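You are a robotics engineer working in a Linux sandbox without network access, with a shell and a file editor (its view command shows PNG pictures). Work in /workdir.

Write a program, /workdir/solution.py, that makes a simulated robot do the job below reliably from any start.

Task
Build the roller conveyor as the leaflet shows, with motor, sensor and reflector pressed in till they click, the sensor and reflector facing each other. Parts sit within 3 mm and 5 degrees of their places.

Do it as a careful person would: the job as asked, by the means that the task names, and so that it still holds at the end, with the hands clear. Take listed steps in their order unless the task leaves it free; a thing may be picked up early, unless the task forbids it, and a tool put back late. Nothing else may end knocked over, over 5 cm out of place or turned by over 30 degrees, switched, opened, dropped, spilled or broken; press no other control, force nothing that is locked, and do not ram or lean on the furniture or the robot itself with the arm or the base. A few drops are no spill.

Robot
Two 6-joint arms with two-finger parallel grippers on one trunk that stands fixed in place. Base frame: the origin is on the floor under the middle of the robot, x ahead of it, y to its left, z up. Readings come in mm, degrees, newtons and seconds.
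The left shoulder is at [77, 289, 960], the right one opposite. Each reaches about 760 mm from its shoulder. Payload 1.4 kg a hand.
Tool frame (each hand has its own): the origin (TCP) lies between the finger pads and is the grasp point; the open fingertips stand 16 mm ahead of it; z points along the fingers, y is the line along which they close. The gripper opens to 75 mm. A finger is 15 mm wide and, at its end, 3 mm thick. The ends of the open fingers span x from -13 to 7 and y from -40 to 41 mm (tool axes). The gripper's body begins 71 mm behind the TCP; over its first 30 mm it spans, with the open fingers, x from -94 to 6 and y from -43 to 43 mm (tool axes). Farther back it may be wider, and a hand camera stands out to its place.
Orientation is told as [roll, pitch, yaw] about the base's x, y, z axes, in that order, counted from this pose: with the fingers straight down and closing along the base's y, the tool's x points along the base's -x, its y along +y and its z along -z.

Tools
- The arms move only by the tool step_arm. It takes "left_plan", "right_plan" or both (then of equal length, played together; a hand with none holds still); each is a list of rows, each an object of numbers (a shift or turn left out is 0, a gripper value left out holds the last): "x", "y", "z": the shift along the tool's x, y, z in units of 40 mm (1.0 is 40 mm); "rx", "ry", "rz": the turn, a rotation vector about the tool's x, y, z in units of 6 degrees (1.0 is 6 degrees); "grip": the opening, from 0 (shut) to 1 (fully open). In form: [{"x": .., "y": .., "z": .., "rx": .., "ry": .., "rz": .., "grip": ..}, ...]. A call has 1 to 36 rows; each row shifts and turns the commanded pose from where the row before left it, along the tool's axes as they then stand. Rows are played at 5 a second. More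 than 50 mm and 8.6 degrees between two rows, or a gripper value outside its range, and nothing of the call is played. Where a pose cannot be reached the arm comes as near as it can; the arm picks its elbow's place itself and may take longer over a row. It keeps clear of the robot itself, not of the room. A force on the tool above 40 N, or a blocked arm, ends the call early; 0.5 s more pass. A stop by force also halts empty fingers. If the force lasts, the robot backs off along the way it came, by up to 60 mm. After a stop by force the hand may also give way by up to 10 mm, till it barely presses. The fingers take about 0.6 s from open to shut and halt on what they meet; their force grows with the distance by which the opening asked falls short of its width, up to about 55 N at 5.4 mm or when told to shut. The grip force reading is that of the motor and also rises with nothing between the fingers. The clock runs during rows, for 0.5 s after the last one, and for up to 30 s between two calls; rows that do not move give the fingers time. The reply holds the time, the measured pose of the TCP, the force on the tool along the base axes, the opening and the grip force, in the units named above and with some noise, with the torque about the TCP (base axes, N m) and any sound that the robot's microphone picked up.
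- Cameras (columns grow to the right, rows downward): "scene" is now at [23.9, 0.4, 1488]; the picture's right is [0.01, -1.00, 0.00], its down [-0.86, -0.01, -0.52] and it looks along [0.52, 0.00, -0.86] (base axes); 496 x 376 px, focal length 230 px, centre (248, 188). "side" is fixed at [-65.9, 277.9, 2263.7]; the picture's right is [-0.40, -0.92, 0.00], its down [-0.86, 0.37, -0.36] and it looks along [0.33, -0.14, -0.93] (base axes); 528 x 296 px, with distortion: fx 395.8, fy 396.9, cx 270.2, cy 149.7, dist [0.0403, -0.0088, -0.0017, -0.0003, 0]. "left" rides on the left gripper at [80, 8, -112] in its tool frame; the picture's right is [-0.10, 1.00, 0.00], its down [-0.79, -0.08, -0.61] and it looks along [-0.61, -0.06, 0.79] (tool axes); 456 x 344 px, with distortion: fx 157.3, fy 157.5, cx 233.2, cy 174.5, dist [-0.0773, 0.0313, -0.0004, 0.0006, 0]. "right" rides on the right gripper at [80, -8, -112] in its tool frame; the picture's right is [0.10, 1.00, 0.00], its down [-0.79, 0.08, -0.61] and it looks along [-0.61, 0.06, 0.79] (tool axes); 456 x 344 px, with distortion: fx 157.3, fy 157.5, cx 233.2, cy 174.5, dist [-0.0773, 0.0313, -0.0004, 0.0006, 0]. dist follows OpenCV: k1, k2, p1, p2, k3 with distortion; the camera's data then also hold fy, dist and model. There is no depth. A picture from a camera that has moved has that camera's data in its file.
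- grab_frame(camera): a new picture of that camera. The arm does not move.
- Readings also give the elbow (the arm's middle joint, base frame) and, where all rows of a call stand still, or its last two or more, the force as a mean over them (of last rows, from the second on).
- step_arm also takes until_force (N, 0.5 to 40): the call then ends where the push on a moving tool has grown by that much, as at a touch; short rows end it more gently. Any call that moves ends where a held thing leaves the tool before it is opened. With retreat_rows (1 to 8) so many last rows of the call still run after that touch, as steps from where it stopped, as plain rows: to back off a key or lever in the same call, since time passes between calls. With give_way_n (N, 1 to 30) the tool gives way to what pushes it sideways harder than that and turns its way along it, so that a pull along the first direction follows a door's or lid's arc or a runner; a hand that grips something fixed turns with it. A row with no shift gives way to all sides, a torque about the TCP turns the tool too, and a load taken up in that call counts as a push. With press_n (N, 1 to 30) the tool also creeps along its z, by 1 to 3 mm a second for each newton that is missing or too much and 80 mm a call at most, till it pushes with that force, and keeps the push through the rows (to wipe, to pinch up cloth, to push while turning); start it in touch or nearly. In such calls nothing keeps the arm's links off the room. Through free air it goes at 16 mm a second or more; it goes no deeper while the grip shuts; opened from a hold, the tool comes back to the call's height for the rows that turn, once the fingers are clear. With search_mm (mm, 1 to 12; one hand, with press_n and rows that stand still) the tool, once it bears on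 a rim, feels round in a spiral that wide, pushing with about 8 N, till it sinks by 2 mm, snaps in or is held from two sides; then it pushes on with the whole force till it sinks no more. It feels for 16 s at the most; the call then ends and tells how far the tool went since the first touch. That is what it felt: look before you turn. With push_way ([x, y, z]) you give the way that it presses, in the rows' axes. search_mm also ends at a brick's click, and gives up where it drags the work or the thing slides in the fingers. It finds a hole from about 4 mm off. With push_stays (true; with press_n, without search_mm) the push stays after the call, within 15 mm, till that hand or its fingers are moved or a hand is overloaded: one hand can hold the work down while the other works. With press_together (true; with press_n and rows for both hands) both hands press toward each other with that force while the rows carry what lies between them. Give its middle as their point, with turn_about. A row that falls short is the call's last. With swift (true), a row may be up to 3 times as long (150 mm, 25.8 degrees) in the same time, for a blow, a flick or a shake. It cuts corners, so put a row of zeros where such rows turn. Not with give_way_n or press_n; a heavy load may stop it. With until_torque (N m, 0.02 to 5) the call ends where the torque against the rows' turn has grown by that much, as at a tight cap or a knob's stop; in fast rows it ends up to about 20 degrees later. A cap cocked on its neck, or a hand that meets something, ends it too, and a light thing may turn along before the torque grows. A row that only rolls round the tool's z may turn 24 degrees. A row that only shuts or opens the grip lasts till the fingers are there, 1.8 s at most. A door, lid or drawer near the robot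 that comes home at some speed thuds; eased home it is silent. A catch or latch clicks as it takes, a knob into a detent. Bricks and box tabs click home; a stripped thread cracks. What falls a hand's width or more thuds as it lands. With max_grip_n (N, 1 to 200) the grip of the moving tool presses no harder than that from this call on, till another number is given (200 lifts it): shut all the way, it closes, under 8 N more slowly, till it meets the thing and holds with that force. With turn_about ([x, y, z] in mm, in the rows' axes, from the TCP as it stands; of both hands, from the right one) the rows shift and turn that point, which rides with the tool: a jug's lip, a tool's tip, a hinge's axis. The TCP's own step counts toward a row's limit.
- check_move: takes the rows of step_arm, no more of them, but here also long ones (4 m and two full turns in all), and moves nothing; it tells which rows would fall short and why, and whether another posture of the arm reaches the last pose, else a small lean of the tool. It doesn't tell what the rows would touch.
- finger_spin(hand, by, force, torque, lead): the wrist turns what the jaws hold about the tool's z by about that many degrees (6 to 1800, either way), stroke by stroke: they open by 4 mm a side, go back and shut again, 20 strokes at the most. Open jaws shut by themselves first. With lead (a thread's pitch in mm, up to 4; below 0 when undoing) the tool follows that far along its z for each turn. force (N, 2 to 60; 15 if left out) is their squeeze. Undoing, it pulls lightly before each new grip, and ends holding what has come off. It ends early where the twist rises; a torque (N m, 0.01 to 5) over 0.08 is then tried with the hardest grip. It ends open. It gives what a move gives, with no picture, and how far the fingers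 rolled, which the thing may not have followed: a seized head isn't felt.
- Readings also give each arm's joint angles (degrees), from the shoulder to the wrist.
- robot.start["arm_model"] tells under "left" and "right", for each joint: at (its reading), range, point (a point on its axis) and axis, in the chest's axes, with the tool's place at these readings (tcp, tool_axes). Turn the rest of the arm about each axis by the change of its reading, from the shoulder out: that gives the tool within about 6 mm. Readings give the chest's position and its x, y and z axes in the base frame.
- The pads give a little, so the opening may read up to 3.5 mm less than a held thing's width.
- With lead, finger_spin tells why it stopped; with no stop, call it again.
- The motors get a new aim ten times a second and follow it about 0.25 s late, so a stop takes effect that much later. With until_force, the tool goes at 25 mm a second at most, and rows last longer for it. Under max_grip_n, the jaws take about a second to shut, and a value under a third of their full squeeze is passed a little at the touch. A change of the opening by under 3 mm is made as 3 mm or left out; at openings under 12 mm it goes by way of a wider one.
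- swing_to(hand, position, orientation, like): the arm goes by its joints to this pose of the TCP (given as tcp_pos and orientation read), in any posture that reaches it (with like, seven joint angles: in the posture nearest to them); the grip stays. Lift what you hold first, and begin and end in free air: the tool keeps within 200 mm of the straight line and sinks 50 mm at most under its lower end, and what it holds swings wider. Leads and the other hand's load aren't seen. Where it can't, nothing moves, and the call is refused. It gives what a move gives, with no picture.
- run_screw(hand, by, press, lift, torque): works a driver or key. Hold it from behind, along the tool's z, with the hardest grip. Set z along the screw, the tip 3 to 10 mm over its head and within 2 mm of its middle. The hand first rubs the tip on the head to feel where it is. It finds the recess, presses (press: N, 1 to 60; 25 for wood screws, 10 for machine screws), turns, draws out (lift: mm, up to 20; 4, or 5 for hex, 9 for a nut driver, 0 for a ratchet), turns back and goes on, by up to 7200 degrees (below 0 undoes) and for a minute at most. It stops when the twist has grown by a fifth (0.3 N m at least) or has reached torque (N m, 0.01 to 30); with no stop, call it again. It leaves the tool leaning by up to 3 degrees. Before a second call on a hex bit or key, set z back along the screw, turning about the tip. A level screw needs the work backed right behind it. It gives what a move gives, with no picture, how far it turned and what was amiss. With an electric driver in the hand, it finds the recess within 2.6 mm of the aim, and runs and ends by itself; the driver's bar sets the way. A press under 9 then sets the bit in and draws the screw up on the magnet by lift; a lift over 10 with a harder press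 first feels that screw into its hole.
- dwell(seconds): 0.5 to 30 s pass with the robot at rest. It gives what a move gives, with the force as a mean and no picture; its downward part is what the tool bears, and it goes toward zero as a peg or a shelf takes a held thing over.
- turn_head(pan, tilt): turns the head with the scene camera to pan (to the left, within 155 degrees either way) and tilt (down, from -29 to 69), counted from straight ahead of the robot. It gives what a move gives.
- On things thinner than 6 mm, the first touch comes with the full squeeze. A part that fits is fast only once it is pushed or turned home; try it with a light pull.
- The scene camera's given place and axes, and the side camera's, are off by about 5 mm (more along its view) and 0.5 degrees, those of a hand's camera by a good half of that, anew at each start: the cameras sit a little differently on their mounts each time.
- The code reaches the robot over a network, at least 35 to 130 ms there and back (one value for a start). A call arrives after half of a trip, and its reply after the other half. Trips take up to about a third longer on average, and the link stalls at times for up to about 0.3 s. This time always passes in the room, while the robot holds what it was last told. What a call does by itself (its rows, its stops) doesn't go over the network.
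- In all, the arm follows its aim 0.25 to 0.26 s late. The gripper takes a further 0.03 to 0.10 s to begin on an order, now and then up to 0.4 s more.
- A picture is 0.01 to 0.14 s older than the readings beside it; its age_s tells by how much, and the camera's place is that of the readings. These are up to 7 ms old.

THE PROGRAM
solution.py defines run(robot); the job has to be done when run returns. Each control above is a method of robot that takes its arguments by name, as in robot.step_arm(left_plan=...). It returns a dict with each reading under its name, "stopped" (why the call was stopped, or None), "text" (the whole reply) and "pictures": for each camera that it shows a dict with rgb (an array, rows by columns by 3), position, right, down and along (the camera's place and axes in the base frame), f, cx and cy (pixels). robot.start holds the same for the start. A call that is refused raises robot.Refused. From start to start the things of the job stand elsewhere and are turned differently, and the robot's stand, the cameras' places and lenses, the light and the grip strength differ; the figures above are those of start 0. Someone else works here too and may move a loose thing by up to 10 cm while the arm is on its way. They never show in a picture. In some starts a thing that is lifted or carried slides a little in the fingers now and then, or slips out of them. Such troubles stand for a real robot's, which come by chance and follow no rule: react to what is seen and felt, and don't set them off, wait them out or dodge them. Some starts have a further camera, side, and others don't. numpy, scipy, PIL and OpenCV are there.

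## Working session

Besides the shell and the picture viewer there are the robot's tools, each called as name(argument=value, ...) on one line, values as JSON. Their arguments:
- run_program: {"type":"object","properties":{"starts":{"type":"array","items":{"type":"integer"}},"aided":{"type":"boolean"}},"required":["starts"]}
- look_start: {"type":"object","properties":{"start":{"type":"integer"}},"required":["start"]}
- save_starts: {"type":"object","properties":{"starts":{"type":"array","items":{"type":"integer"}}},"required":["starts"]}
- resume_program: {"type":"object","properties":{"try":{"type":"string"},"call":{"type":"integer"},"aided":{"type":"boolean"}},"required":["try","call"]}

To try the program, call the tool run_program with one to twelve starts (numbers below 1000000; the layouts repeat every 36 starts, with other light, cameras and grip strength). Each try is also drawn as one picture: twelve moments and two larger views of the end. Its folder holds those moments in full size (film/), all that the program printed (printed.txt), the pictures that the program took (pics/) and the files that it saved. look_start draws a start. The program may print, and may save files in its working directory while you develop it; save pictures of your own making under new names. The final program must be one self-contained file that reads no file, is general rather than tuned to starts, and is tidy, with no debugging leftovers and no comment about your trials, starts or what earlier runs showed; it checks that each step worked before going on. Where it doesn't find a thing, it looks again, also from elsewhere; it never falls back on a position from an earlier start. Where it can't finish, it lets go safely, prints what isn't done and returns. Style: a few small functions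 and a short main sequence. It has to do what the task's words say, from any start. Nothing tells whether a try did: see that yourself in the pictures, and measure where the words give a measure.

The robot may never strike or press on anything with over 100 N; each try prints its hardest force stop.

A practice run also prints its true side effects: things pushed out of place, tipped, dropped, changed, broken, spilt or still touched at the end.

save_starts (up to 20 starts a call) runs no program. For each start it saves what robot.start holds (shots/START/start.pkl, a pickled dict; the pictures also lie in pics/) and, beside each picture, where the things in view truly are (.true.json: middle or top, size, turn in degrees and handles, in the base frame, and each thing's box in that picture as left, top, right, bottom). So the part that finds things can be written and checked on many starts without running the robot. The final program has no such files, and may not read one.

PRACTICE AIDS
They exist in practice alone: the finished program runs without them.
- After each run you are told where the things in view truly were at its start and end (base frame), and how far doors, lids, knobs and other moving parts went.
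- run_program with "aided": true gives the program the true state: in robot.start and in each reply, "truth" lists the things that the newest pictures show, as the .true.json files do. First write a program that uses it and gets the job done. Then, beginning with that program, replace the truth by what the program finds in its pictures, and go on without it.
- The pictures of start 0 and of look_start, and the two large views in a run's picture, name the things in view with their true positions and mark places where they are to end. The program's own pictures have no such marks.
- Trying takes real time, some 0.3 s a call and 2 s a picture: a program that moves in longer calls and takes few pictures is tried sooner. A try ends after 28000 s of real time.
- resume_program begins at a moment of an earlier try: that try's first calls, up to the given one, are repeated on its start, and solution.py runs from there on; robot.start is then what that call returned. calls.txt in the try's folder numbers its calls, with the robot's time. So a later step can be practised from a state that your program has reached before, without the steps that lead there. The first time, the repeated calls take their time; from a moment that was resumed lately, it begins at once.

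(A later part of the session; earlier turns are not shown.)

```bash
cd /workdir; cat src/p6_hand.py
```

```text
# ---------------------------------------------------------------- an arm with its camera

def finger_edges(opening):
    """Points on the fingers' outlines, in the tool's frame."""
    rows = []
    for a, b, count in (((4.9, 2.9, 16), (5.3, 7.7, -11.3), 6), ((5.3, 7.7, -11.3), (5.4, 22.9, -48), 10),
                        ((-12.2, -0.14, 8.8), (-49, 1.9, -32), 12)):
        for side in (1, -1):
            ends = (np.array([a, b]) + [0, opening / 2, 0]) * [1, side, 1]
            step = (ends[1] - ends[0]) / count
            rows += [np.r_[ends[0] + (k + 0.5) * step, step / norm(step), norm(step), 1] for k in range(count)]
    rows = np.array(rows)
    return Edges(rows[:, :3], rows[:, 3:6], rows[:, 6], rows[:, 7])


SHOULDER, WRIST = np.eye(6)[[1, 5]]
SCATTER = np.array([0.08, 0.15, 0.18, 0.14, 0.08, 0.08])     # degrees by which a joint misses a small move


class Arm(Drive):
    """An arm whose readings are corrected by what its camera has seen. Poses and joints here are the true ones."""

    def __init__(self, robot, side):
        super().__init__(robot, side)
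        self.chain = Chain(robot.start, side)
        self.mount = inv(self.model.pose(self.reading)) @ camera_pose(robot.start['pictures'][side])
        self.errors = np.zeros(24)    # joint offsets, their sag under the arm's weight, camera's and base's misplacement
        self.table = None            # the table's colour to this camera
        self.load = None             # the thing in the hand
        self.grasp = None            # which of its grasps that is
        self.hold = None             # its pose in the tool's frame
        self.partner = None          # the other arm

    def true_joints(self, q, errors=None):
        errors = self.errors if errors is None else errors
        weight = self.model.levers(q, (self.model.pose(q) @ shift(-40, 0, -90))[..., :3, 3])[..., 2]
        return q + errors[:6] + errors[6:12] * weight / 400

    def camera(self, q, errors=None):
        errors = self.errors if errors is None else errors
        base = self.model.place @ twist(errors[18:]) @ inv(self.model.place)
        return base @ self.model.pose(self.true_joints(q, errors)) @ twist(errors[12:18]) @ self.mount

    def as_read(self, joints):
        q = joints - self.errors[:6]
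        return q + joints - self.true_joints(q)

    @property
    def joints(self):
        return self.true_joints(self.q)

    @property
    def pose(self):
        return self.chain.pose(self.joints)

    @property
    def held(self):
        return self.pose @ self.hold

    def balls(self, postures):
        return arm_balls(self.chain, np.array(postures), np.full(len(postures), self.width + 2))

    def room(self, postures, opening, things):
        """The least gap to the things in each posture."""
        openings = np.full(len(postures), opening)
        return np.minimum(clearance(arm_balls(self.chain, postures, openings), things),
                          np.maximum(off_mount(self, postures, openings) - 3, 0.5))

    def body(self, postures, margin=0):
        """The room that this arm takes up in some postures, as a thing for the other arm to keep clear of."""
        upper = moved(self.chain.frames(postures[0])[1], np.array([(0, 0, z, 55.0) for z in (90, 180, 264)]))
        balls = np.r_[upper, self.balls(postures)[:, np.r_[:BULKY, BULKY:115:4]].reshape(-1, 4)]
        return Thing(Bulk(np.c_[balls[:, :3], 0 * balls[:, :3], balls[:, 3] + margin]), np.eye(4))

    def look(self):
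        """A view from the hand's camera, with both hands masked out."""
        view = View(self.robot.grab_frame(camera=self.side)['pictures'][self.side])
        q = self.model.solve(view.pose @ inv(self.mount))
        self.accept(q if np.abs(q - self.reading).max() < 3 else self.reading)
        view.q, view.opening, view.pose = self.q, self.width, self.camera(self.q)
        for side in (1, -1):
            finger = [(x, side * (self.width / 2 + y), z) for z, back, thick in [(16, -6, 3)] + FINGER[3:] + [(-58, -94, 26)]
                      for x in (back, 5.5) for y in (0, thick)]
            view.outline(apply(self.pose, np.array(finger)), view.mask, grow=1)
        view.outline(apply(self.pose, box('black', (-94, 8), 46, (-101, -55)).corners), view.mask)
        view.cover(self.partner.balls([self.partner.joints])[0])
        return view

    def joints_for(self, poses):
        joints = self.chain.solve(np.array(poses))
        if np.isnan(joints).any():
            raise Trouble(f'the {self.side} arm does not reach')
        return joints

    def glide(self, poses, bend=None, pace=3):
        """Move the tool through these poses, by so many degrees a row at most. In quick turns the wrist falls behind."""
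        self.follow(self.as_read(np.array(paced([self.joints, *self.joints_for(poses)], pace))), bend=bend)

    def pressing(self, force):
        """The bend of the joints that makes the held part push with this force."""
        return self.bend(np.array(force, float), self.hold[:3, 3])

    def miss(self, goal, point):
        """The twist, about a point, that is still wanting to a pose."""
        return untwist(shift(*-point) @ goal @ inv(self.pose) @ shift(*point))

    def nudge(self, goal, point, within, arms, way=(0, 0, 1)):
        """Move the tool towards a pose, as judged at a point, with those joints that are worth their scatter.

        Turns count with the arms as levers; a miss along the way on which the tool will come down counts little.
        Return False if it is near enough already."""
        scale = np.diag([1, 1, 0.5 if way[2] == 1 else 0.2, *arms])
        scale[:2, 2] = -np.divide(way[:2], way[2])
        levers, miss = scale @ self.chain.levers(self.joints, point).T * np.pi / 180, scale @ self.miss(goal, point)
        if norm(miss) < within:
            return False
        options = []
        for used in np.array(list(itertools.product((0, 1), repeat=6))[1:]):
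            step = np.linalg.lstsq(levers * used, miss, rcond=None)[0]
            options.append((norm(levers @ step - miss) ** 2 + norm(levers * used * SCATTER) ** 2, step))
        self.follow(paced([self.q, self.q + min(options, key=lambda option: option[0])[1]], 3))
        note('nudge', miss[:3], miss[3:], list(min(options, key=lambda option: option[0])[1]))  #dbg
        return True

    def settle(self, goal, within, arms=(20, 20, 20)):
        for round_ in range(5):
            self.nudge(goal, goal[:3, 3], within * max(1, round_ - 1), arms)

    def rub(self, force):
        """Press the held part down while a growing sideways force circles round, so that it finds its way in."""
        angles, sizes = np.arange(30) * 0.63, np.r_[np.linspace(1, 2.6, 27), 1.5, 0.5, 0]
        self.push(*[self.pressing((size * np.cos(a), size * np.sin(a), -force)) + WRIST * size * np.sin(1.5 * a) / 3
                    for a, size in zip(angles, sizes)])

    def dip(self, depth, point):
        """Lower a point on the tool by the shoulder alone. The other joints stay stuck, so the way is exact."""
        angle = np.degrees(-depth / self.chain.levers(self.joints, point)[1, 2])
        self.follow(np.linspace(self.q, self.q + SHOULDER * angle, 5)[1:], bend=0)

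    def over(self, tool, height):
        """The pose at a height over a tool pose, drawn in if need be."""
        return self.chain.pose(self.raised(self.joints_for(tool), tool[2, 3] + height)[-1]) if height > 0 else shift(z=height) @ tool

    def rise(self, height, opening=None):
        path = self.raised(self.joints, self.pose[2, 3] + height)
        self.follow(self.as_read(np.array(paced(path, 3))), opening)
        if self.lost:
            self.swing(self.q)

    def raised(self, joints, height):
        """Postures that lift the tool straight up to a height, drawn in as far as the arm's length asks."""
        T, path = self.chain.pose(joints), [joints]
        inward = self.chain.base[:2] - T[:2, 3]
        pulls = np.outer(np.arange(0, 200, 3), inward / norm(inward)).T
        for rise in np.linspace(0, height - T[2, 3], max(0, int(np.ceil((height - T[2, 3]) / 35))) + 1)[1:]:
            options = self.chain.solve(shift(*pulls, rise) @ T)
            path += list(np.clip(options[options[:, 2] > min(joints[2] + rise / 10, -54)][:1], self.chain.low + 4, self.chain.high - 4))
        return path

    def tucked(self, joints):
        T = shift(*self.chain.base[:2], 0) @ turn('z', joints[0]) @ flat(340, 0, TABLE + 250, joints[5] * -1) @ DOWN
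        return self.chain.solve(T)

    def route(self, goal, things):
        """The lowest way to these joints on which the arm and its load keep clear of all things."""
        options = [(height, ()) for height in (0, 90, 140, 190, 250)] + [(250, tucks) for tucks in ((0,), (1,), (0, 1))]
        best, partner = (-np.inf, None), self.partner.body([self.partner.joints], 15)
        for height, tucks in options:
            up, down = self.raised(self.joints, TABLE + height), self.raised(goal, TABLE + height)[::-1]
            corners = [up[-1]] + [self.tucked((self.joints, goal)[i]) for i in tucks] + [down[0]]
            across = np.concatenate([np.linspace(a, b, int(np.abs(b - a).max() / 1.5) + 2)
                                     for a, b in zip(corners, corners[1:])])
            room = np.minimum(self.room(across, self.width + 2, things),
                              clearance(self.balls([*up, *across[::2], *down]), [partner], 0).min())
            if self.load:
                room = np.minimum(room, clearance(moved(self.chain.pose(across) @ self.hold, self.load.kind.balls), things))
            if room.min() > best[0]:
                best = room.min(), paced(up, 5) + paced(corners) + paced(down, 5)
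            if room.min() > 35:
                break
        if best[0] < 0:
            raise Trouble(f'no clear way for the {self.side} arm')
        return best[1]

    def travel(self, pose, things, opening=None):
        self.bias = self.bias * (0.2 if gap(self.pose, pose)[0] > 200 else 1)
        self.follow(self.as_read(np.array(self.route(self.joints_for(pose), things))), opening)
        if self.lost or not self.load and self.room([self.joints], self.width, things) > 30:
            self.swing(self.q)

    def rest_pose(self):
        side = np.sign(self.chain.base[1])
        return flat(200, 560 * side, 980, 60 * side) @ DOWN


def viewpoint(arm, points, distance, things, screens, swivel=0, slant=20, safety=25, across=None):
    """A clear and easy tool pose from which the camera sees some points past the screens, and its cost.

    The view is to come from a side (swivel), or else to cross another line of sight."""
    target = points.mean(0)
    heading = np.degrees(np.arctan2(*(target - arm.chain.base)[1::-1]))
    yaw, pitch, aim, scale = (v.ravel() for v in np.meshgrid(range(-90, 91, 15), range(-56, 33, 8), (2, 12, 22), (1, 1.2, 1.5, 1.9)))
    eye = shift(*arm.mount[:3, 3]) @ turn('y', -aim) @ shift(z=distance * scale)
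    poses = shift(*target) @ turn('z', heading + yaw) @ turn('y', pitch) @ DOWN @ shift(*-eye[:, :3, 3].T)
    eyes = (poses @ arm.mount)[:, :3, 3]
    if across is None:
        cost = ((aim - pitch - slant) / 15) ** 2 + ((yaw - swivel) / 35) ** 2 + 10 * (scale - 1)
    else:
        cost = ((aim - pitch - slant) / 25) ** 2 + 12 * ((eyes - target) @ across / (distance * scale)) ** 2 + 5 * (scale - 1)
    cost += ((aim - 14) / 15) ** 2 + strain(arm.chain, arm.chain.solve(poses))
    best = np.inf, 0
    for some in np.split(np.argsort(cost), range(200, len(cost), 200)):
        if cost[some[0]] < best[0]:
            total = cost[some] + effort(arm, poses[some], 75, things, safety) + 12 * screened(eyes[some], points, screens)
            best = min(best, (total.min(), some[total.argmin()]))
    return poses[best[1]], best[0]


# ---------------------------------------------------------------- calibration on the bed

ERROR_MEANS = np.r_[np.zeros(7), -0.25, -0.2, -0.6, -1.2, np.zeros(9), -3, 0, -0.014, 0]
ERROR_SPREADS = np.r_[1.5, 0.8, 0.8, 2.5, 2.5, 2.5, 0.01, 0.2, 0.25, 0.3, 0.8, 0.01,
                      3, 3, 3, 0.004, 0.004, 0.004, 11, 9, 3, 0.006, 0.006, 1e-4]

Sighting = namedtuple('Sighting', 'q relative root')     # joints as read, the bed from the camera, and its weight


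def root_of(information):
    return np.linalg.cholesky(information + 1e-9 * np.eye(6)).T


def sight_bed(view, bed, others):
    """Where the camera sees the bed, when the arm may still be some degrees off."""
    leeway, eye, fits = (15, 15, 15, 4, 4, 4), view.pose, []
    for a, b in sorted(itertools.product(range(-9, 10, 3), repeat=2), key=norm):
        view.pose = eye @ turn('x', a) @ turn('y', b)
        found = fit([view], [bed], bed.pose, leeway, COARSE, others)
        fits.append((found.quality * found.size, inv(found.motion) @ view.pose))
        if found.quality > 0.65 and found.size > 100:
            break
    view.pose = max(fits, key=lambda f: f[0])[1]
    found = fit([view], [bed], bed.pose, leeway, FINE, others)
    view.pose = inv(found.motion) @ view.pose
    return Sighting(view.q, inv(view.pose) @ bed.pose, root_of(found.information)) if found.quality > 0.55 else None


def sight_fingers(arm, views):
    """How the camera sits on the hand, from the fingers' outlines: a twist and its weight."""
    views = [copy.copy(view) for view in views]
    for view in views:
        view.pose = arm.mount
    found = fit(views, [], np.eye(4), (2, 2, 3, 0.25, 0.25, 0.25), COARSE[2:] + FINE[3:],
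                edges=[finger_edges(view.opening) for view in views])
    return untwist(inv(found.motion)), root_of(found.information) * np.sqrt(3 / len(views))


def calibrate(arm, sightings, fingers, bed):
    """Set the arm's errors so that it puts the bed where that is, from every viewpoint."""
    def misfit(errors):
        cameras = arm.camera(np.array([s.q for s in sightings]), errors)
        rows = [0.5 * s.root @ untwist(inv(camera @ s.relative) @ bed.pose) for s, camera in zip(sightings, cameras)]
        return np.concatenate(rows + [fingers[1] @ (errors[12:18] - fingers[0]), (errors - ERROR_MEANS) / ERROR_SPREADS])

    slopes = np.array([misfit(arm.errors + step) for step in np.diag(ERROR_SPREADS) / 100] - misfit(arm.errors)).T * 100
    for _ in range(8):
        rest = misfit(arm.errors)
        pull = slopes.T / np.sqrt(1 + (rest / 2) ** 2)
        arm.errors = arm.errors - ERROR_SPREADS * np.linalg.solve(pull @ slopes, pull @ rest)
    arm.chain.place = arm.model.place @ twist(arm.errors[18:])


BED_VIEWS = [(360, 0, 20), (300, 60, 40), (300, -60, 40), (270, 70, 0), (270, -70, 0), (250, 0, 45), (250, 0, -5),
             (230, 90, 22), (230, -90, 22)]      # distance, swivel and slant


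def learn_arm(arm, bed, things):
    """Look at the bed from all sides and calibrate the arm. Return whether enough views have shown it."""
    views, sightings = [], []
    for distance, swivel, slant in BED_VIEWS:
        pose, cost = viewpoint(arm, bed.middle[None], distance, things, [], swivel, slant, 20 if len(sightings) > 1 else 50)
        if np.isfinite(cost):
            with contextlib.suppress(Trouble):
                arm.travel(pose, things)
            views.append(arm.look())
            sighting = sight_bed(views[-1], bed, [t for t in things if t is not bed])
            if sighting:
                sightings.append(sighting)
                calibrate(arm, sightings, sight_fingers(arm, views), bed)
    arm.table = table_colour(views)
    return len(sightings) > 3
```

```bash
cd /workdir; cat src/p8_cell.py src/p5_vision.py
```

```text
# ---------------------------------------------------------------- keeping track of the table

STOCK = {BED: 1, LEAFLET: 1, RAIL: 2, CRADLE: 1, STAND: 1, STOP: 1, SENSOR: 1, REFLECTOR: 1, FRAME: 2,
         DRIVE_ROLLER: 1, ROLLER: 4, MOTOR: 1}


AROUND = np.array([[-130], [130]])       # how far from its old place a thing is looked for first


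class Cell:
    """The arms, and all that is known to lie on the table."""

    def __init__(self, robot):
        self.robot, self.rim, self.mishaps = robot, None, 0
        self.arms = [Arm(robot, side) for side in ('left', 'right')]
        self.arms[0].partner, self.arms[1].partner = self.arms[::-1]
        self.things, self.lost = [Thing(MOUNT, MOUNT_POSE)], []
        self.put_off = set()      # kinds that have been searched for in vain, and are not needed yet

    @property
    def bed(self):
        return next(t for t in self.things if t.kind is BED)

    @property
    def assembly(self):
        return [t for t in self.things if t.kind is BED or t.fitted]

    def besides(self, *things):
        return [t for t in self.things if t not in things]

    def loose(self, kind):
        return [t for t in self.things if t.kind is kind and not t.fitted]

    def lacking(self):
        return [kind for kind in STOCK if kind not in self.put_off and sum(t.kind is kind for t in self.things) < STOCK[kind]]

    def lose(self, thing):
        self.things, self.lost = self.besides(thing), self.lost + [thing] * (self.mishaps > 0)
        self.put_off.discard(thing.kind)

    def nearest(self, point):
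        return self.arms[int(point[1] < 0)]

    def use(self, arm=None):
        """Park every arm but this one."""
        for other in self.arms:
            if other is not arm and gap(other.pose, other.rest_pose())[0] > 40:
                other.travel(other.rest_pose(), self.things)
        return arm

    def look(self, arm):
        view = arm.look()
        balance(view, arm.table)
        return view

    def look_at(self, arm, points, distance, swivel=0, part=None):
        """Look at some points with this arm or else the other, and measure what shows. Return the view, if there is one."""
        for arm in arm, arm.partner:
            pose, cost = viewpoint(arm, points, distance, self.things, self.besides(part), swivel)
            if np.isfinite(cost):
                self.use(arm).travel(pose, self.things, 75)
                view = self.look(arm)
                self.refresh(view, part)
                return view

    def overview(self, pan=0):
        self.use()
        self.robot.turn_head(pan=pan, tilt=60)
        view = View(self.robot.grab_frame(camera='scene')['pictures']['scene'])
        balance(view, table_colour([view]))
        self.rim = table_rim(view) if self.rim is None else self.rim
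        return view

    def gather(self, views, demands, kinds=STOCK, refuted=()):
        """Add the lacking things that the views show, the clearest first. Return where others might lie."""
        hunches = {}
        for demand, kind in itertools.product(demands, kinds):
            while kind in self.lacking():
                others = self.things + [t for t in refuted if t.kind is kind]
                thing, score = hunches[kind] = find(views, kind, WORK_AREA, self.rim, others)
                note('find', kind.name, demand, score, thing.middle, truth=thing)  #dbg
                if score < demand:
                    break
                self.things.append(thing)
        return [thing.middle for thing, score in hunches.values() if 0.35 < score < demands[-1]]

    def blind_spots(self, views):
        """Points over the free table, the one that the views have shown least first."""
        points = grid(WORK_AREA + [(40, 80), (-60, -80)], 15, TABLE + 15).reshape(-1, 3)
        points = points[clearance(np.c_[points, np.zeros(len(points))][:, None], rivals(ROLLER, self.things), 0) > 10]
        seen = sum(unhidden(v, points, self.things) * (v.f[0] / norm(points - v.pose[:3, 3], axis=1)) ** 2 for v in views)
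        near = np.exp(-(norm(points[:, None, :2] - points[None, :, :2], axis=2) / 30) ** 2)
        return points[np.argsort(-near @ (1 / (seen + 0.03)))]

    def confirm(self, thing):
        """Look at a thing from up to three sides, and strike it out if it does not show. Return the views."""
        views = []
        for swivel in (0, 40, -40):
            if thing in self.things and not thing.sure:
                views += filter(None, [self.look_at(self.nearest(thing.middle), thing.spots(), 270, swivel, thing)])
                note('spot', thing.middle, thing.kind.name, len(views))  #dbg
        if views and not thing.sure and thing in self.things:
            self.lose(thing)
        thing.belief = 1
        return views

    def seek(self, kind, spot):
        """Look from several sides for a part that has fallen near a spot."""
        arm, points = self.nearest(spot), np.c_[circle(*spot[:2], 70, 8), np.full(8, TABLE + 40)]
        views = list(filter(None, [self.look_at(arm, points, 260, swivel) for swivel in (-55, 0, 55)]))
        for view in views:
            view.grounds = ['table', 'slate']
        thing, score = find_fallen(views, kind, spot[:2] + AROUND, self.rim, self.things) if views else (None, 0)
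        note('seek', kind.name, score, truth=thing, seek=(views, kind, spot, self))  #dbg
        if score > 0.55:
            thing.belief = 1
            self.things.append(thing)

    def complete(self, wanted):
        """Search the table, from ever new viewpoints, till every thing has been found and seen from near by."""
        views, tried, hunches, refuted = [], [], [], []
        if not self.loose(wanted):
            self.put_off.discard(wanted)
        while len(tried) < 24:
            while self.lost:
                thing = self.lost.pop()
                if thing.kind in self.lacking():
                    self.seek(thing.kind, thing.middle)
            if self.lacking() and not views:
                views = [self.overview()]
                hunches = self.gather(views, (0.8, 0.65), refuted=refuted)
            unsure = max((t for t in self.things if not t.sure), key=lambda t: t.pose[1, 3], default=None)
            if unsure:
                spot, fresh = unsure.middle, self.confirm(unsure)
                refuted += [unsure] * (unsure not in self.things)
            elif not self.lacking():
                break
            else:
                spot = next(p for p in [*hunches, *self.blind_spots(views)] if all(norm(p - other) > 70 for other in tried))
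                points = spot + np.c_[circle(0, 0, 25, 8), np.zeros(8)]
                fresh = list(filter(None, [self.look_at(self.nearest(spot), points, 270, (0, 40, -40)[len(tried) % 3])]))
                note('spot', spot, None, len(fresh))  #dbg
            tried.append(spot)
            if views and fresh:
                views += fresh
                hunches = self.gather([views[0], views[-1]], (0.7, 0.55), refuted=refuted)
        for kind in set(self.lacking()) - set(HOLDERS):
            self.seek(kind, self.bed.middle)
        self.put_off.update(self.lacking())
        if not self.loose(wanted):
            raise Trouble(f'no {wanted.name} is to be found')

    def refresh(self, view, part):
        """Measure a part, and the things that a view shows well. Those that have gone are looked for nearby."""
        for thing in sorted(self.besides(*self.assembly), key=lambda t: t is not part):
            kind, others = thing.kind, self.besides(thing)
            shown = unhidden(view, apply(thing.pose, kind.shape.points[::4]), others).mean()
            far = norm(thing.middle - view.pose[:3, 3]) > 300 + kind.shape.radius
            if thing is not part and (kind in (MOUNT, LEAFLET) or far or shown < 0.7):
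                continue
            found, score = (scan if thing is part else examine)(view, kind, thing.pose, others)
            if score < 0.6:
                nearby = find([view], kind, thing.middle[:2] + AROUND, self.rim, others)
                found, score = nearby if nearby[1] > max(score + 0.15, 0.6) else (found, score)
            note('refresh', kind.name, shown, score, distance(kind, thing.pose, found.pose), truth=found)  #dbg
            if distance(kind, thing.pose, found.pose) > 20:
                thing.votes = 0.0
            thing.belief = 1 if score > (0.42 if kind is FRAME else 0.58) else thing.belief - 3.3 * max(0.4 - score, 0)
            thing.pose = found.pose if score > 0.4 else thing.pose
            if thing is part and score < 0.25:
                self.lose(thing)
            elif thing is part and score > 0.4:
                orient(view, part, others)

    def follow_bed(self):
        """If the bed has been moved, move all that is fitted along with it and return True."""
        view, assembly, before = self.overview(), self.assembly, self.bed.pose
        found, score = find([view], BED, before[:2, 3] + AROUND, self.rim, self.besides(*assembly))
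        note('follow', score, distance(BED, before, found.pose), truth=found)  #dbg
        if score < 0.55 or distance(BED, before, found.pose) < 7:
            return False
        for thing in assembly:
            thing.pose = found.pose @ inv(before) @ thing.pose
        return True


def get_to_know(cell):
    """Find the things from above, calibrate both arms on the bed, and search for what is still lacking."""
    for arm in cell.arms:
        arm.swing(arm.model.solve(arm.rest_pose()))
    for pan in (0, 15, -15):
        if set(cell.lacking()) & {BED, LEAFLET, SENSOR, REFLECTOR}:
            view = cell.overview(pan)
            cell.gather([view], (0.5,), (BED, LEAFLET))
            cell.gather([view], (0.8, 0.65))
    if set(cell.lacking()) & {BED, LEAFLET}:
        raise Trouble('the bed and the leaflet are not both in sight')
    for _ in range(3):
        learnt = [learn_arm(cell.use(arm), cell.bed, cell.things) for arm in cell.arms]
        cell.things[0].pose = cell.arms[0].chain.place @ inv(cell.arms[0].model.place) @ MOUNT_POSE
        if not cell.follow_bed() and all(learnt):
            return
    raise Trouble("the hands' cameras do not find the bed")


# ---------------------------------------------------------------- fitting shapes to the edges in pictures

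def camera_pose(picture):
    u, _, v = np.linalg.svd(np.array([picture[k] for k in ('right', 'down', 'along')]).T)
    T = shift(*picture['position'])
    T[:3, :3] = u @ v
    return T


class View:
    """A picture with its camera, and a mask of the pixels that show the room."""

    def __init__(self, picture):
        self.rgb, self.pose = picture['rgb'], camera_pose(picture)
        self.f = np.array([picture['f'], picture.get('fy', picture['f'])])
        self.centre = np.array([picture['cx'], picture['cy']]) - 0.5
        self.dist = np.array(picture.get('dist', np.zeros(5)), float)
        self.grounds = ['table']      # the colours against which things are looked for
        self.light = cv2.GaussianBlur(255 * (self.rgb.astype(np.float32) / 255) ** 2, (0, 0), 0.6)
        rows, columns = np.indices(self.rgb.shape[:2])
        self.mask = np.uint8(norm((np.dstack([columns, rows]) - self.centre) / self.f, axis=2) < 1.25)
        self.mask[:3] = self.mask[-3:] = self.mask[:, :3] = self.mask[:, -3:] = 0

    def pixels(self, points, pose=None):
        x, y, z = np.moveaxis(apply(inv(self.pose if pose is None else pose), points), -1, 0)
        x, y = np.clip(np.array([x, y]) / np.maximum(z, 1e-3), -9, 9)
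        r = np.minimum(x * x + y * y, 4)
        k1, k2, p1, p2, k3 = self.dist
        g = 1 + r * (k1 + r * (k2 + r * k3))
        return np.stack([x * g + 2 * p1 * x * y + p2 * (r + 2 * x * x),
                         y * g + p1 * (r + 2 * y * y) + 2 * p2 * x * y], -1) * self.f + self.centre

    def outline(self, points, mask, value=0, grow=2):
        """Paint the outline of a convex body into a mask."""
        hull = cv2.convexHull(self.pixels(points).round().astype(np.int32))
        cv2.fillConvexPoly(mask, hull, value)
        cv2.polylines(mask, [hull], True, value, 2 * grow + 1)

    def cover(self, balls):
        """Mask out what lies behind these balls."""
        star = np.array(list(itertools.product((-1, 0, 1), repeat=3)))
        star = star / np.maximum(norm(star, axis=1), 1)[:, None]
        for ball in balls[apply(inv(self.pose), balls[:, :3])[:, 2] > balls[:, 3] + 10]:
            self.outline(ball[:3] + (ball[3] + 2) * star, self.mask, grow=1)


def sample(image, pixels, how=cv2.INTER_LINEAR):
    grid = np.atleast_3d(pixels.T).T if pixels.ndim == 2 else pixels
    values = cv2.remap(image, np.ascontiguousarray(grid, np.float32), None, how) if pixels.size else image[:1, :0]
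    return values[0] if pixels.ndim == 2 else values


def unhidden(view, points, things):
    """Which of these points the camera can see past the hand and the things."""
    seen = sample(view.mask, view.pixels(points), cv2.INTER_NEAREST) > 0
    for thing in things:
        shape, back = thing.kind.shape, inv(thing.pose)
        eye, local = (back @ view.pose)[:3, 3], apply(back, points)
        rays = (local - eye) / norm(local - eye, axis=1)[:, None]
        near = np.flatnonzero(seen & (norm(np.cross(rays, shape.middle - eye), axis=1) < shape.radius))
        if len(near):
            seen[near] = ~shape.hides(eye, local[near])
    return seen


Edges = namedtuple('Edges', 'points tangents lengths sizes')


def visible_edges(view, group, others=()):
    """The edge points of a group of things that show in a view. Creases count less than outlines."""
    rows = []
    for thing in group:
        shape = thing.kind.shape
        a, b = (((inv(thing.pose) @ view.pose)[:3, 3] - shape.points) * shape.normals).sum(-1)
        shown = np.where(shape.smooth, a * b < 0, (a > 0) | (b > 0))
        rows.append(np.c_[apply(thing.pose, shape.points), shape.tangents @ thing.pose[:3, :3].T, shape.lengths,
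                          np.where((a * b < 0) | shape.drawn, 1, 0.3)][shown])
    rows = np.concatenate(rows)
    rows = rows[unhidden(view, rows[:, :3], [*group, *others])]
    return Edges(rows[:, :3], rows[:, 3:6], rows[:, 6], rows[:, 7])


def nearest_edge(view, pixels, normals, blur):
    """How far along each normal the likeliest edge lies, and how far to trust it."""
    steps = np.arange(-int(2.5 * blur + 2), int(2.5 * blur + 2) + 0.1, 0.5)
    lines, aside = pixels[:, None] + steps[:, None] * normals[:, None], normals[:, None, ::-1] * [-1.2, 1.2]
    light = sum(sample(view.light, lines + k * aside) for k in (-1, 0, 1)) / 3
    slope = norm(light[:, 2:] - light[:, :-2], axis=2) / 1.73
    a, b, c = slope[:, :-2], slope[:, 1:-1], slope[:, 2:]
    peak = (b > a) & (b >= c)
    offsets = steps[2:-2] + 0.25 * peak * (c - a) / np.maximum(2 * b - a - c, 1e-6)
    contrast = b / (2 * light[:, 2:-2].mean(2) + 12.5)
    trust = peak * contrast ** 2 / (contrast ** 2 + 0.035 ** 2) * np.exp(-0.5 * (offsets / blur) ** 2)
    rank = trust * np.sqrt(contrast)
    best = np.arange(len(rank)), rank.argmax(1)
    return offsets[best], trust[best] * rank[best] / (rank.sum(1) + 1e-9)


Match = namedtuple('Match', 'slopes offsets weights size')


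def match(view, edges, motion, frame, blur):
    """Compare edge points, moved by a motion, with the picture. Slopes are pixels per twist of the moved frame."""
    if not len(edges.points):
        return Match(np.zeros((0, 6)), np.zeros(0), np.zeros(0), 0.0)
    local, frame = apply(inv(frame), edges.points), motion @ frame
    pixels = view.pixels(apply(frame, local + 0.1 * np.eye(4)[:, None, 1:]))
    pixels, slopes = pixels[0], np.moveaxis(pixels[1:] - pixels[0], 0, -1) * 10
    along = (slopes @ (edges.tangents @ (inv(motion) @ frame)[:3, :3])[..., None])[..., 0]
    scale = norm(along, axis=1) + 1e-9
    normals = along[:, ::-1] * [1, -1] / scale[:, None]
    offsets, trust = nearest_edge(view, pixels, normals, blur)
    across, sizes = (normals[:, None] @ slopes)[:, 0], edges.sizes * np.minimum(scale * edges.lengths / 3, 1.5)
    return Match(np.c_[across, np.cross(local, across)], offsets, trust * sizes, sizes.sum())


Fit = namedtuple('Fit', 'motion quality size information')
COARSE, FINE = (5, 5, 3.5, 3.5, 2.5, 2, 1.4, 1, 1), (2, 1.4, 1.4, 1, 1, 1)


def doubt(view, frame):
    """The covariance that remains however many edges one view matches: mostly of the distance."""
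    sight = np.r_[(inv(frame) @ view.pose)[:3, 3], 0, 0, 0]
    return np.diag(np.repeat([0.3, 0.017], 3) ** 2) + np.outer(sight, sight) * 0.02 ** 2


def fit(views, group, frame, leeway, blurs=FINE, others=(), edges=None, wary=False):
    """The motion that lays a group of things onto their edges in the views.

    The leeway tells how far, in mm and degrees along the axes of the frame, the group is likely to be off."""
    prior, state = np.diag(1 / (np.array(leeway) * np.repeat([1, np.pi / 180], 3)) ** 2), np.eye(4)
    edges = edges or [visible_edges(view, group, others) for view in views]
    for blur in blurs:
        matches = [match(view, e, frame @ state @ inv(frame), frame, blur) for view, e in zip(views, edges)]
        information, pull = np.zeros((6, 6)), -prior @ untwist(state)
        for view, m in zip(views, matches):
            weighted = m.slopes.T * m.weights / blur ** 2
            weighted = np.linalg.solve(np.eye(6) + wary * weighted @ m.slopes @ doubt(view, frame), weighted)
            information, pull = information + weighted @ m.slopes, pull + weighted @ m.offsets
        state = state @ twist(np.linalg.solve(information + prior, pull))
    size = sum(m.size for m in matches)
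    return Fit(frame @ state @ inv(frame), sum(m.weights.sum() for m in matches) / (size + 1e-9), size, information)
```

```bash
cd /workdir; sed -n 60,174p src/p2_arm.py; sed -n 128,281p src/p3_shapes.py
```

```text
    def levers(self, q, point):
        """Rows of [motion of the point in mm, axis] for a radian of each joint."""
        F = self.frames(q)[..., :6, :, :]
        axes = np.stack([F[..., i, :3, k] for i, k in enumerate([2, 1, 1, 1, 0, 2])], -2)
        return np.concatenate([np.cross(axes, np.asarray(point)[..., None, :] - F[..., :3, 3]), axes], -1)


STIFFNESS = np.array([80, 80, 80, 10, 10, 10]) * 1000.0      # N mm per radian
PLAY = np.array([0.17, 0, 0, 0, 0, 0])                       # degrees that a motor turns either way before its link follows


def paced(path, top=8.0):
    """Joint vectors along a path, one a row, that gather speed and lose it gently."""
    path = np.array(path)
    way = np.r_[0, np.cumsum(np.abs(np.diff(path, axis=0) * [1, 1, 1, 1.3, 1.3, 0.9]).max(1) + 1e-9)]
    steps = [0.5]
    while 2 * sum(steps) < way[-1]:
        steps.append(min(steps[-1] + 1.3, top))
    marks = np.cumsum(steps + steps[::-1] if way[-1] > 0.6 else [1])
    return list(np.array([np.interp(marks * way[-1] / marks[-1], way, joint) for joint in path.T]).T)


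class Drive:
    """Moves one arm's joints, as they are read. Friction makes each joint trail its aim by a band."""

    def __init__(self, robot, side):
        self.robot, self.side = robot, side
        self.model = Chain(robot.start, side)
        self.q = self.reading = self.aim = self.model.joints(robot.start[side + '_joint angles'])
        self.read(robot.start)
        self.bias = np.zeros(6)      # the middle of the band, from the reading
        self.clicked = False
        self.lost = False            # after a stop the aim is known only roughly

    def read(self, reply):
        roll, pitch, yaw = reply[self.side + '_orientation']
        T = shift(*reply[self.side + '_tcp_pos']) @ turn('z', yaw) @ turn('y', pitch) @ turn('x', roll) @ DOWN
        rough, fine = self.model.joints(reply[self.side + '_joint angles']), self.model.solve(T)
        self.accept(fine if np.abs(fine - rough).max() < 0.3 else rough)
        self.width = reply[self.side + '_grip_width']

    def accept(self, reading):
        self.reading, self.q = reading, np.clip(self.q, reading - PLAY, reading + PLAY)

    @property
    def band(self):
        reach = norm(self.model.frames(self.q)[3, :2, 3] - self.model.base[:2])
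        return np.array([0.47, np.interp(reach, (270, 490), (0.95, 1.5)), 0.7, 0.62, 0.6, 0.5])

    def grip(self, opening):
        self.play([self.aim] * 2, opening)

    def relax(self):
        """Stop pushing."""
        self.play(np.linspace(self.aim, self.q + self.bias, 3)[1:])

    def bend(self, force, point):
        """How far the joints' springs bend when a point that rides with the tool pushes with this force."""
        return np.degrees(self.model.levers(self.q, apply(self.model.pose(self.q), point[None])[0])[:, :3] @ force / STIFFNESS)

    def push(self, *bends):
        """Press on what the tool touches, by aiming each joint beyond its place."""
        aims = self.q + self.bias + bends + np.clip(3 * np.array(bends), -self.band, self.band)
        self.play([*np.linspace(self.aim, aims[0], 5)[1:], *aims, aims[-1]])

    def swing(self, q):
        """Go to these joints through free air; afterwards the aim is known exactly."""
        T = self.model.pose(q) @ DOWN
        angles = np.degrees([np.arctan2(T[2, 1], T[2, 2]), -np.arcsin(T[2, 0]), np.arctan2(T[1, 0], T[0, 0])])
        like = np.insert(q * self.model.sign + Chain.REFERENCE, 2, 0).tolist()
        with contextlib.suppress(self.robot.Refused):
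            self.read(self.robot.swing_to(hand=self.side, position=T[:3, 3].tolist(), orientation=angles.tolist(), like=like))
            self.aim, self.bias, self.lost = q, np.zeros(6), False

    def play(self, aims, opening=None):
        """Send the aim through these joint vectors, one row each or more where a step is too long."""
        rows, last = [], self.aim
        for aim in np.clip(aims, self.model.low + 1, self.model.high - 1):
            poses = self.model.pose(np.linspace(last, aim, 9))
            mm, degrees = 8 * np.max([gap(A, B) for A, B in zip(poses, poses[1:])], 0)
            count = int(max(mm / 45, degrees / 8, np.abs(aim - last).max() / 9)) + 1
            rows += list(np.linspace(last, aim, count + 1)[1:])
            last = aim
        for first in range(0, len(rows), 36):
            part = np.array([self.aim] + rows[first:first + 36])
            poses = self.model.pose(part)
            steps = [untwist(T) / np.repeat([40, np.radians(6)], 3) for T in inv(poses[:-1]) @ poses[1:]]
            plan = [dict(zip(('x', 'y', 'z', 'rx', 'ry', 'rz'), s.tolist())) for s in steps]
            if opening is not None:
                plan[0]['grip'] = float(opening) / 75
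            reply = self.robot.step_arm(**{self.side + '_plan': plan})
            self.read(reply)
            self.aim = part[-1]
            self.clicked |= bool(re.search('heard:.*(snap|click)', reply['text']))
            trace(self, part, reply)  #dbg
            if reply['stopped']:
                self.aim, self.bias, self.lost = self.reading, np.zeros(6), True
            elif 'out of reach' in reply['text']:
                self.lost = True
                self.swing(self.q + max(0, -62 - self.q[2]) * np.array([0, -0.5, 1, -0.5, 0, 0]))
            if reply['stopped'] or 'out of reach' in reply['text']:
                raise Trouble(f'the {self.side} arm was held up')

    def follow(self, path, opening=None, bend=None):
        """Lead the joints along a path, each aim ahead of its joint by the band. In free air, learn where that lies."""
        band, before, last, lead, aims = self.band, self.q, self.q, np.zeros(6), []
        for q in path:
            goes = np.abs(q - last) > [0.03, 0.04, 0.04, 0.06, 0.06, 0.08]
            lead, last = np.where(goes, np.sign(q - last) * band, lead), np.where(goes, q, last)
            aims.append(last + lead + self.bias + (0 if bend is None else bend))
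        self.play(aims + aims[-1:], opening)
        if bend is None:
            ahead = self.aim - self.q
            went = ((self.q - before) * lead > 0) & (np.abs(self.q - before) > 0.1) & (np.abs(lead) >= band)
            self.bias = np.clip(self.bias + 0.4 * went * (ahead - lead - self.bias), ahead - 1.4 * band, ahead + 1.4 * band)


def motor_shape():
    return Shape([box('black', 20, 14, (0, 30)), box('steel', 11, 14.1, (8.6, 30.1)),
                  rod('orange', 0, 21, 13, 25, 37, axis=0, count=16)], step=3)


def post_shape(*head):
    return Shape([box('steel', 7, 7, (0, 10)), box('steel', 12, 12, (10, 14)), box('steel', 7, 7, (14, 74)), *head], step=3)


def leaflet_shape():
    face = np.array([(0, 0), (265, 135), (264, 137), (-1, 2)])
    return Shape([Solid('paper', face, -210, 210, axis=1)], step=12)


def grasps(width, points, pitches, spins=(0, 180), facing=np.eye(4)):
    """Tool poses on a part, with the pads' middle at these (x, z), each with its width and its cost."""
    return [(facing @ shift(x, 0, z) @ turn('z', spin) @ turn('y', pitch) @ DOWN @ shift(z=-PAD), width,
             extra + (min(abs(pitch), 45) / 30) ** 2)
            for x, z, extra in points for spin in spins for pitch in pitches]


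def sideways(width, height, points, sides=(-90, 90)):
    """Grasps on the top and the bottom of a part that has fallen on its side."""
    return [g for side in sides for g in grasps(width, points, PITCHES, facing=shift(z=height) @ turn('x', side))]


def give(leans, skews=(0,), lean_cost=1.0):
    """Leans and skews of the hand which a part follows as the fingers shut, cheapest first, with their cost."""
    return sorted([(lean, skew, lean_cost * (lean / 12) ** 2 + (skew / 12) ** 2 + bool(lean or skew))
                   for lean in leans for skew in skews], key=lambda option: option[2])


def tipped(degrees, half_width):
    """A part's pose on one of its long bottom edges, from which it falls flat, and the cost of that."""
    edge = shift(y=-np.sign(degrees) * half_width)
    return edge @ turn('x', degrees) @ inv(edge), (degrees / 15) ** 2


def lying(axis, *angles):
    """Poses of a post that has fallen over and lies on its collar."""
    return [shift(z=12) @ turn(axis, angle) @ shift(z=-12) for angle in angles]


class Kind:
    """What all things of one sort share. Parts lie along their x; posts face along it."""

    def __init__(self, name, shape, bulk, grips=(), slack=give([0]), rests=(np.eye(4),), tips=(), half_turn=False):
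        self.name, self.shape, self.slack, self.rests, self.half_turn = name, shape, slack, rests, half_turn
        self.tips = [(np.eye(4), 0), *tips]
        self.twins = [np.eye(4)] + [turn('z', 180)] * (not half_turn)      # turns after which it looks much the same
        self.falls = []                          # further poses in which it may lie after a fall
        self.marking = ()                        # the light and the dark colour that tell these apart
        self.bulk = np.array(bulk, float)        # rounded boxes: middle, half size, radius
        self.balls = np.c_[shape.points[::4], np.zeros(len(shape.points[::4]))]
        self.grips, self.widths, self.costs = [np.array(v) for v in zip(*grips)] or [None] * 3


MOUNT_POSE = shift(z=820)
PAD = 8.0                                        # the pads' middle lies this far ahead of the TCP
SLOTS = [-80, -40, 0, 40, 80]
PITCHES = [-50, -42, -34, -26, -18, -9, 0, 12, 24, 34]
ALL_ROUND = range(-180, 180, 9)
LEANS, SKEWS = [0, -10, 10, -20, 20, -30, 30], [0, -15, 15, -30, 30]
STEEP_PITCHES = [-66, -58] + PITCHES + [44]
SHAFT_GRASPS = [(tool @ shift(z=-4), width, cost) for tool, width, cost in
                grasps(14, [(0, 55, 1)], STEEP_PITCHES[:4] + [-130, -110, -90, -76, 76, 90, 110, 130], (0, 90, 180, 270))]
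POST_BULK = [(0, 0, 37, 7, 7, 37, 0), (0, 0, 12, 12, 12, 2, 0)]

BED = Kind('bed', bed_shape(), [(0, 0, -15, 140, 105, 15, 0), (40, 88, 6, 10.5, 10.5, 6, 0),
                                (40, -88, 6, 10.5, 10.5, 6, 0), (-80, 0, 2, 17.6, 23.7, 2.6, 0)]
           + [(x, y, 6, 0, 0, 6, 2.5) for x in (-80, 80) for y in (-61, 61)],
           [g for y in (-88, 88) for g in grasps(21, [(0, 12, 0)], PITCHES[:4], (0, 90, 180, 270), shift(40, y))],
           rests=[shift(z=11.3)])
LEAFLET = Kind('leaflet', leaflet_shape(), [(100 + z / 4, 0, z + 13, 100 - z / 4, 212, 14, 0) for z in range(0, 260, 27)])
MOUNT = Kind('mount', Shape([box('black', 160, 430, (0, 70))], step=60), [(0, 0, 35, 165, 430, 38, 0)])
CRADLE = Kind('cradle', Shape([box('wood', 115, 35, (0, 9))], step=7), [(0, 0, 6, 115, 35, 6.5, 0)], half_turn=True)
STAND = Kind('stand', Shape([box('wood', 60, 25, (0, 8))]), [(0, 0, 4, 60, 25, 4, 0), (0, 0, 9, 44, 12, 9, 0)],
             half_turn=True)
FRAME = Kind('side frame', frame_shape(),
             [(0, 0, 29.5, 120, 3, 29.5, 0), (0, 14.5, 2.5, 120, 11.5, 2.5, 0)]
             + [(x, 0, 63, 0, 0, 4.5, 2.5) for x in (-60, 60)],
             grasps(6, [(x, 40, (x / 40) ** 2) for x in (0, -20, 20, -55, 55, -95, 95)], PITCHES)
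             + sideways(5, 2.5, [(-30, 17, 0), (30, 17, 0)], [-90])
             + sideways(58.3, 29, [(x, z, z / 2) for x in (-20, 20) for z in (2, 6)], [90])
             + grasps(64.5, [(-20, 10, 4), (20, 10, 4)], PITCHES, facing=shift(0, 16.4, 31) @ turn('x', 110.2)),
             give(LEANS, SKEWS))
RAIL = Kind('guide rail', Shape([box('yellow', 95, 7, (0, 16))] + [rod('hole', x, 0, 3, -0.1, 16.1) for x in (-60, 60)],
                                hole(-60, 0, 16.1, 3) + hole(60, 0, 16.1, 3)),
            [(0, 0, 8, 95, 7, 8, 0)],
            grasps(14, [(x, z, (x / 30) ** 2 + 2 * (z > 11)) for x in (0, -30, 30, -70, 70) for z in (11, 14)], PITCHES)
            + sideways(16, 8, [(-45, 3, 0), (45, 3, 0)]),
            give(LEANS, SKEWS), half_turn=True)
ROLLERS = ROLLER, DRIVE_ROLLER = tuple(
    Kind(name, roller_shape(colour), [(0, 0, 0, 34, 0, 0, 11), (0, 0, 0, 50, 0, 0, 2.5)],
         grasps(22, [(x, z, (x / 15) ** 2 + (z / 3) ** 2) for x in (0, -25, 25) for z in (0, 2.5, 4.5)], PITCHES),
         give(LEANS + [-38, 38], SKEWS + [-45, 45], 0.5), [shift(z=11)], [tipped(a, 0) for a in (-20, 20)], True)
    for name, colour in (('steel roller', 'steel'), ('drive roller', 'green')))
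STOP = Kind('end stop', Shape([box('red', 56, 1.8, (14, 59.8)), box('red', 41.4, 7, (0, 14)),
                               box('black', 30, 5.5, (42, 60))], step=4),
            [(0, 0, 37, 56, 2, 23, 0), (0, 0, 7, 41.5, 7, 7, 0), (0, 0, 51, 30, 5.5, 9, 0)],
            grasps(11, [(x, 50, (x / 15) ** 2) for x in (0, -18, 18)], PITCHES) + grasps(3.6, [(-47, 50, 9), (47, 50, 9)], PITCHES)
            + sideways(60, 30, [(-21, 3, 0), (21, 3, 0)]), give(LEANS, SKEWS), half_turn=True)
MOTOR = Kind('motor', motor_shape(), [(0, 0, 15, 20, 14, 15, 0), (31, 0, 21, 3, 8, 8, 4)],
             grasps(28, [(0, 20, 0)], STEEP_PITCHES)
             + grasps(57, [(0, 0, 1)], ALL_ROUND, facing=flat(8.5, 0, 19, 90))
             + [g for s in (-90, 90) for g in grasps(30, [(0, 3, 0)], STEEP_PITCHES, facing=shift(z=15) @ turn('x', s))],
             give(LEANS[:5], SKEWS), [np.eye(4), shift(z=31.7) @ turn('y', -5.1) @ turn('x', 180)]
             + [shift(z=14) @ turn('x', s) for s in (-90, 90)],
             [tipped(a, 14) for a in (-25, -12, 12, 25)])
SENSOR = Kind('sensor', post_shape(box('blue', 13, 10, (74, 104)), box('paper', (-9.3, 0.5), 2.9, (104, 104.2)),
                                   Solid('paper', [(0.5, -7.7), (11.4, 0), (0.5, 7.7)], 104, 104.2)),
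              POST_BULK + [(1, 0, 89, 14, 10, 15, 0)],
              grasps(20, [(0, 88, 0)], STEEP_PITCHES) + SHAFT_GRASPS
              + grasps(27, [(0.5, 92, 1)], STEEP_PITCHES, (90, 270)), give([0, -6, 6]),
              [np.eye(4)] + lying('x', -91.3, 91.3) + lying('y', -89.3, 88.5))
REFLECTOR = Kind('reflector', post_shape(box('black', 5, 14, (74, 104)), box('red', (5, 7), 13, (75, 103))),
                 POST_BULK + [(1, 0, 89, 6, 14, 15, 0)],
                 grasps(28, [(0, 88, 0.5)], STEEP_PITCHES) + SHAFT_GRASPS
                 + grasps(12, [(1, 88, 0)], STEEP_PITCHES, (90, 270)), give([0, -6, 6]),
                 [np.eye(4)] + lying('x', -88.3, 88.3) + lying('y', -94.4, 93.2))
FRAME.falls = [shift(z=3) @ turn('x', 90), shift(z=26.1) @ turn('x', -110.2)]
STOP.falls = [shift(z=7) @ turn('x', angle) for angle in (-91.7, 91.7)]
RAIL.falls = [shift(z=7) @ turn('x', angle) for angle in (-90, 90)]
POSTS = SENSOR, REFLECTOR
LEAFLET.twins, MOTOR.twins = [np.eye(4)], [shift(z=15) @ turn('x', a) @ shift(z=-15) for a in (0, 90, 180, 270)]
MOTOR.marking, SENSOR.marking, REFLECTOR.marking = ('steel', 'black'), ('paper', 'blue'), ('red', 'black')
RAIL.marking = 'yellow', 'hole'


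class Thing:
    def __init__(self, kind, pose):
        self.kind, self.pose = kind, pose
        self.fitted = False
        self.belief = float(kind in (BED, LEAFLET, MOUNT))      # that it is there: a clear view from near by makes it 1
        self.votes = 0.0         # for each of its twins, from close views
        self.failed = []         # grasps that did not work on it
        self.tries = 0           # how often it has been lowered onto its seat

    @property
    def sure(self):
        return self.belief > 0

    @property
    def middle(self):
        return apply(self.pose, self.kind.shape.middle[None])[0]

    def spots(self, count=12):
        """Some points spread over the thing."""
        points = self.kind.shape.points
        return apply(self.pose, points[np.linspace(0, len(points) - 1, count).astype(int)])
```

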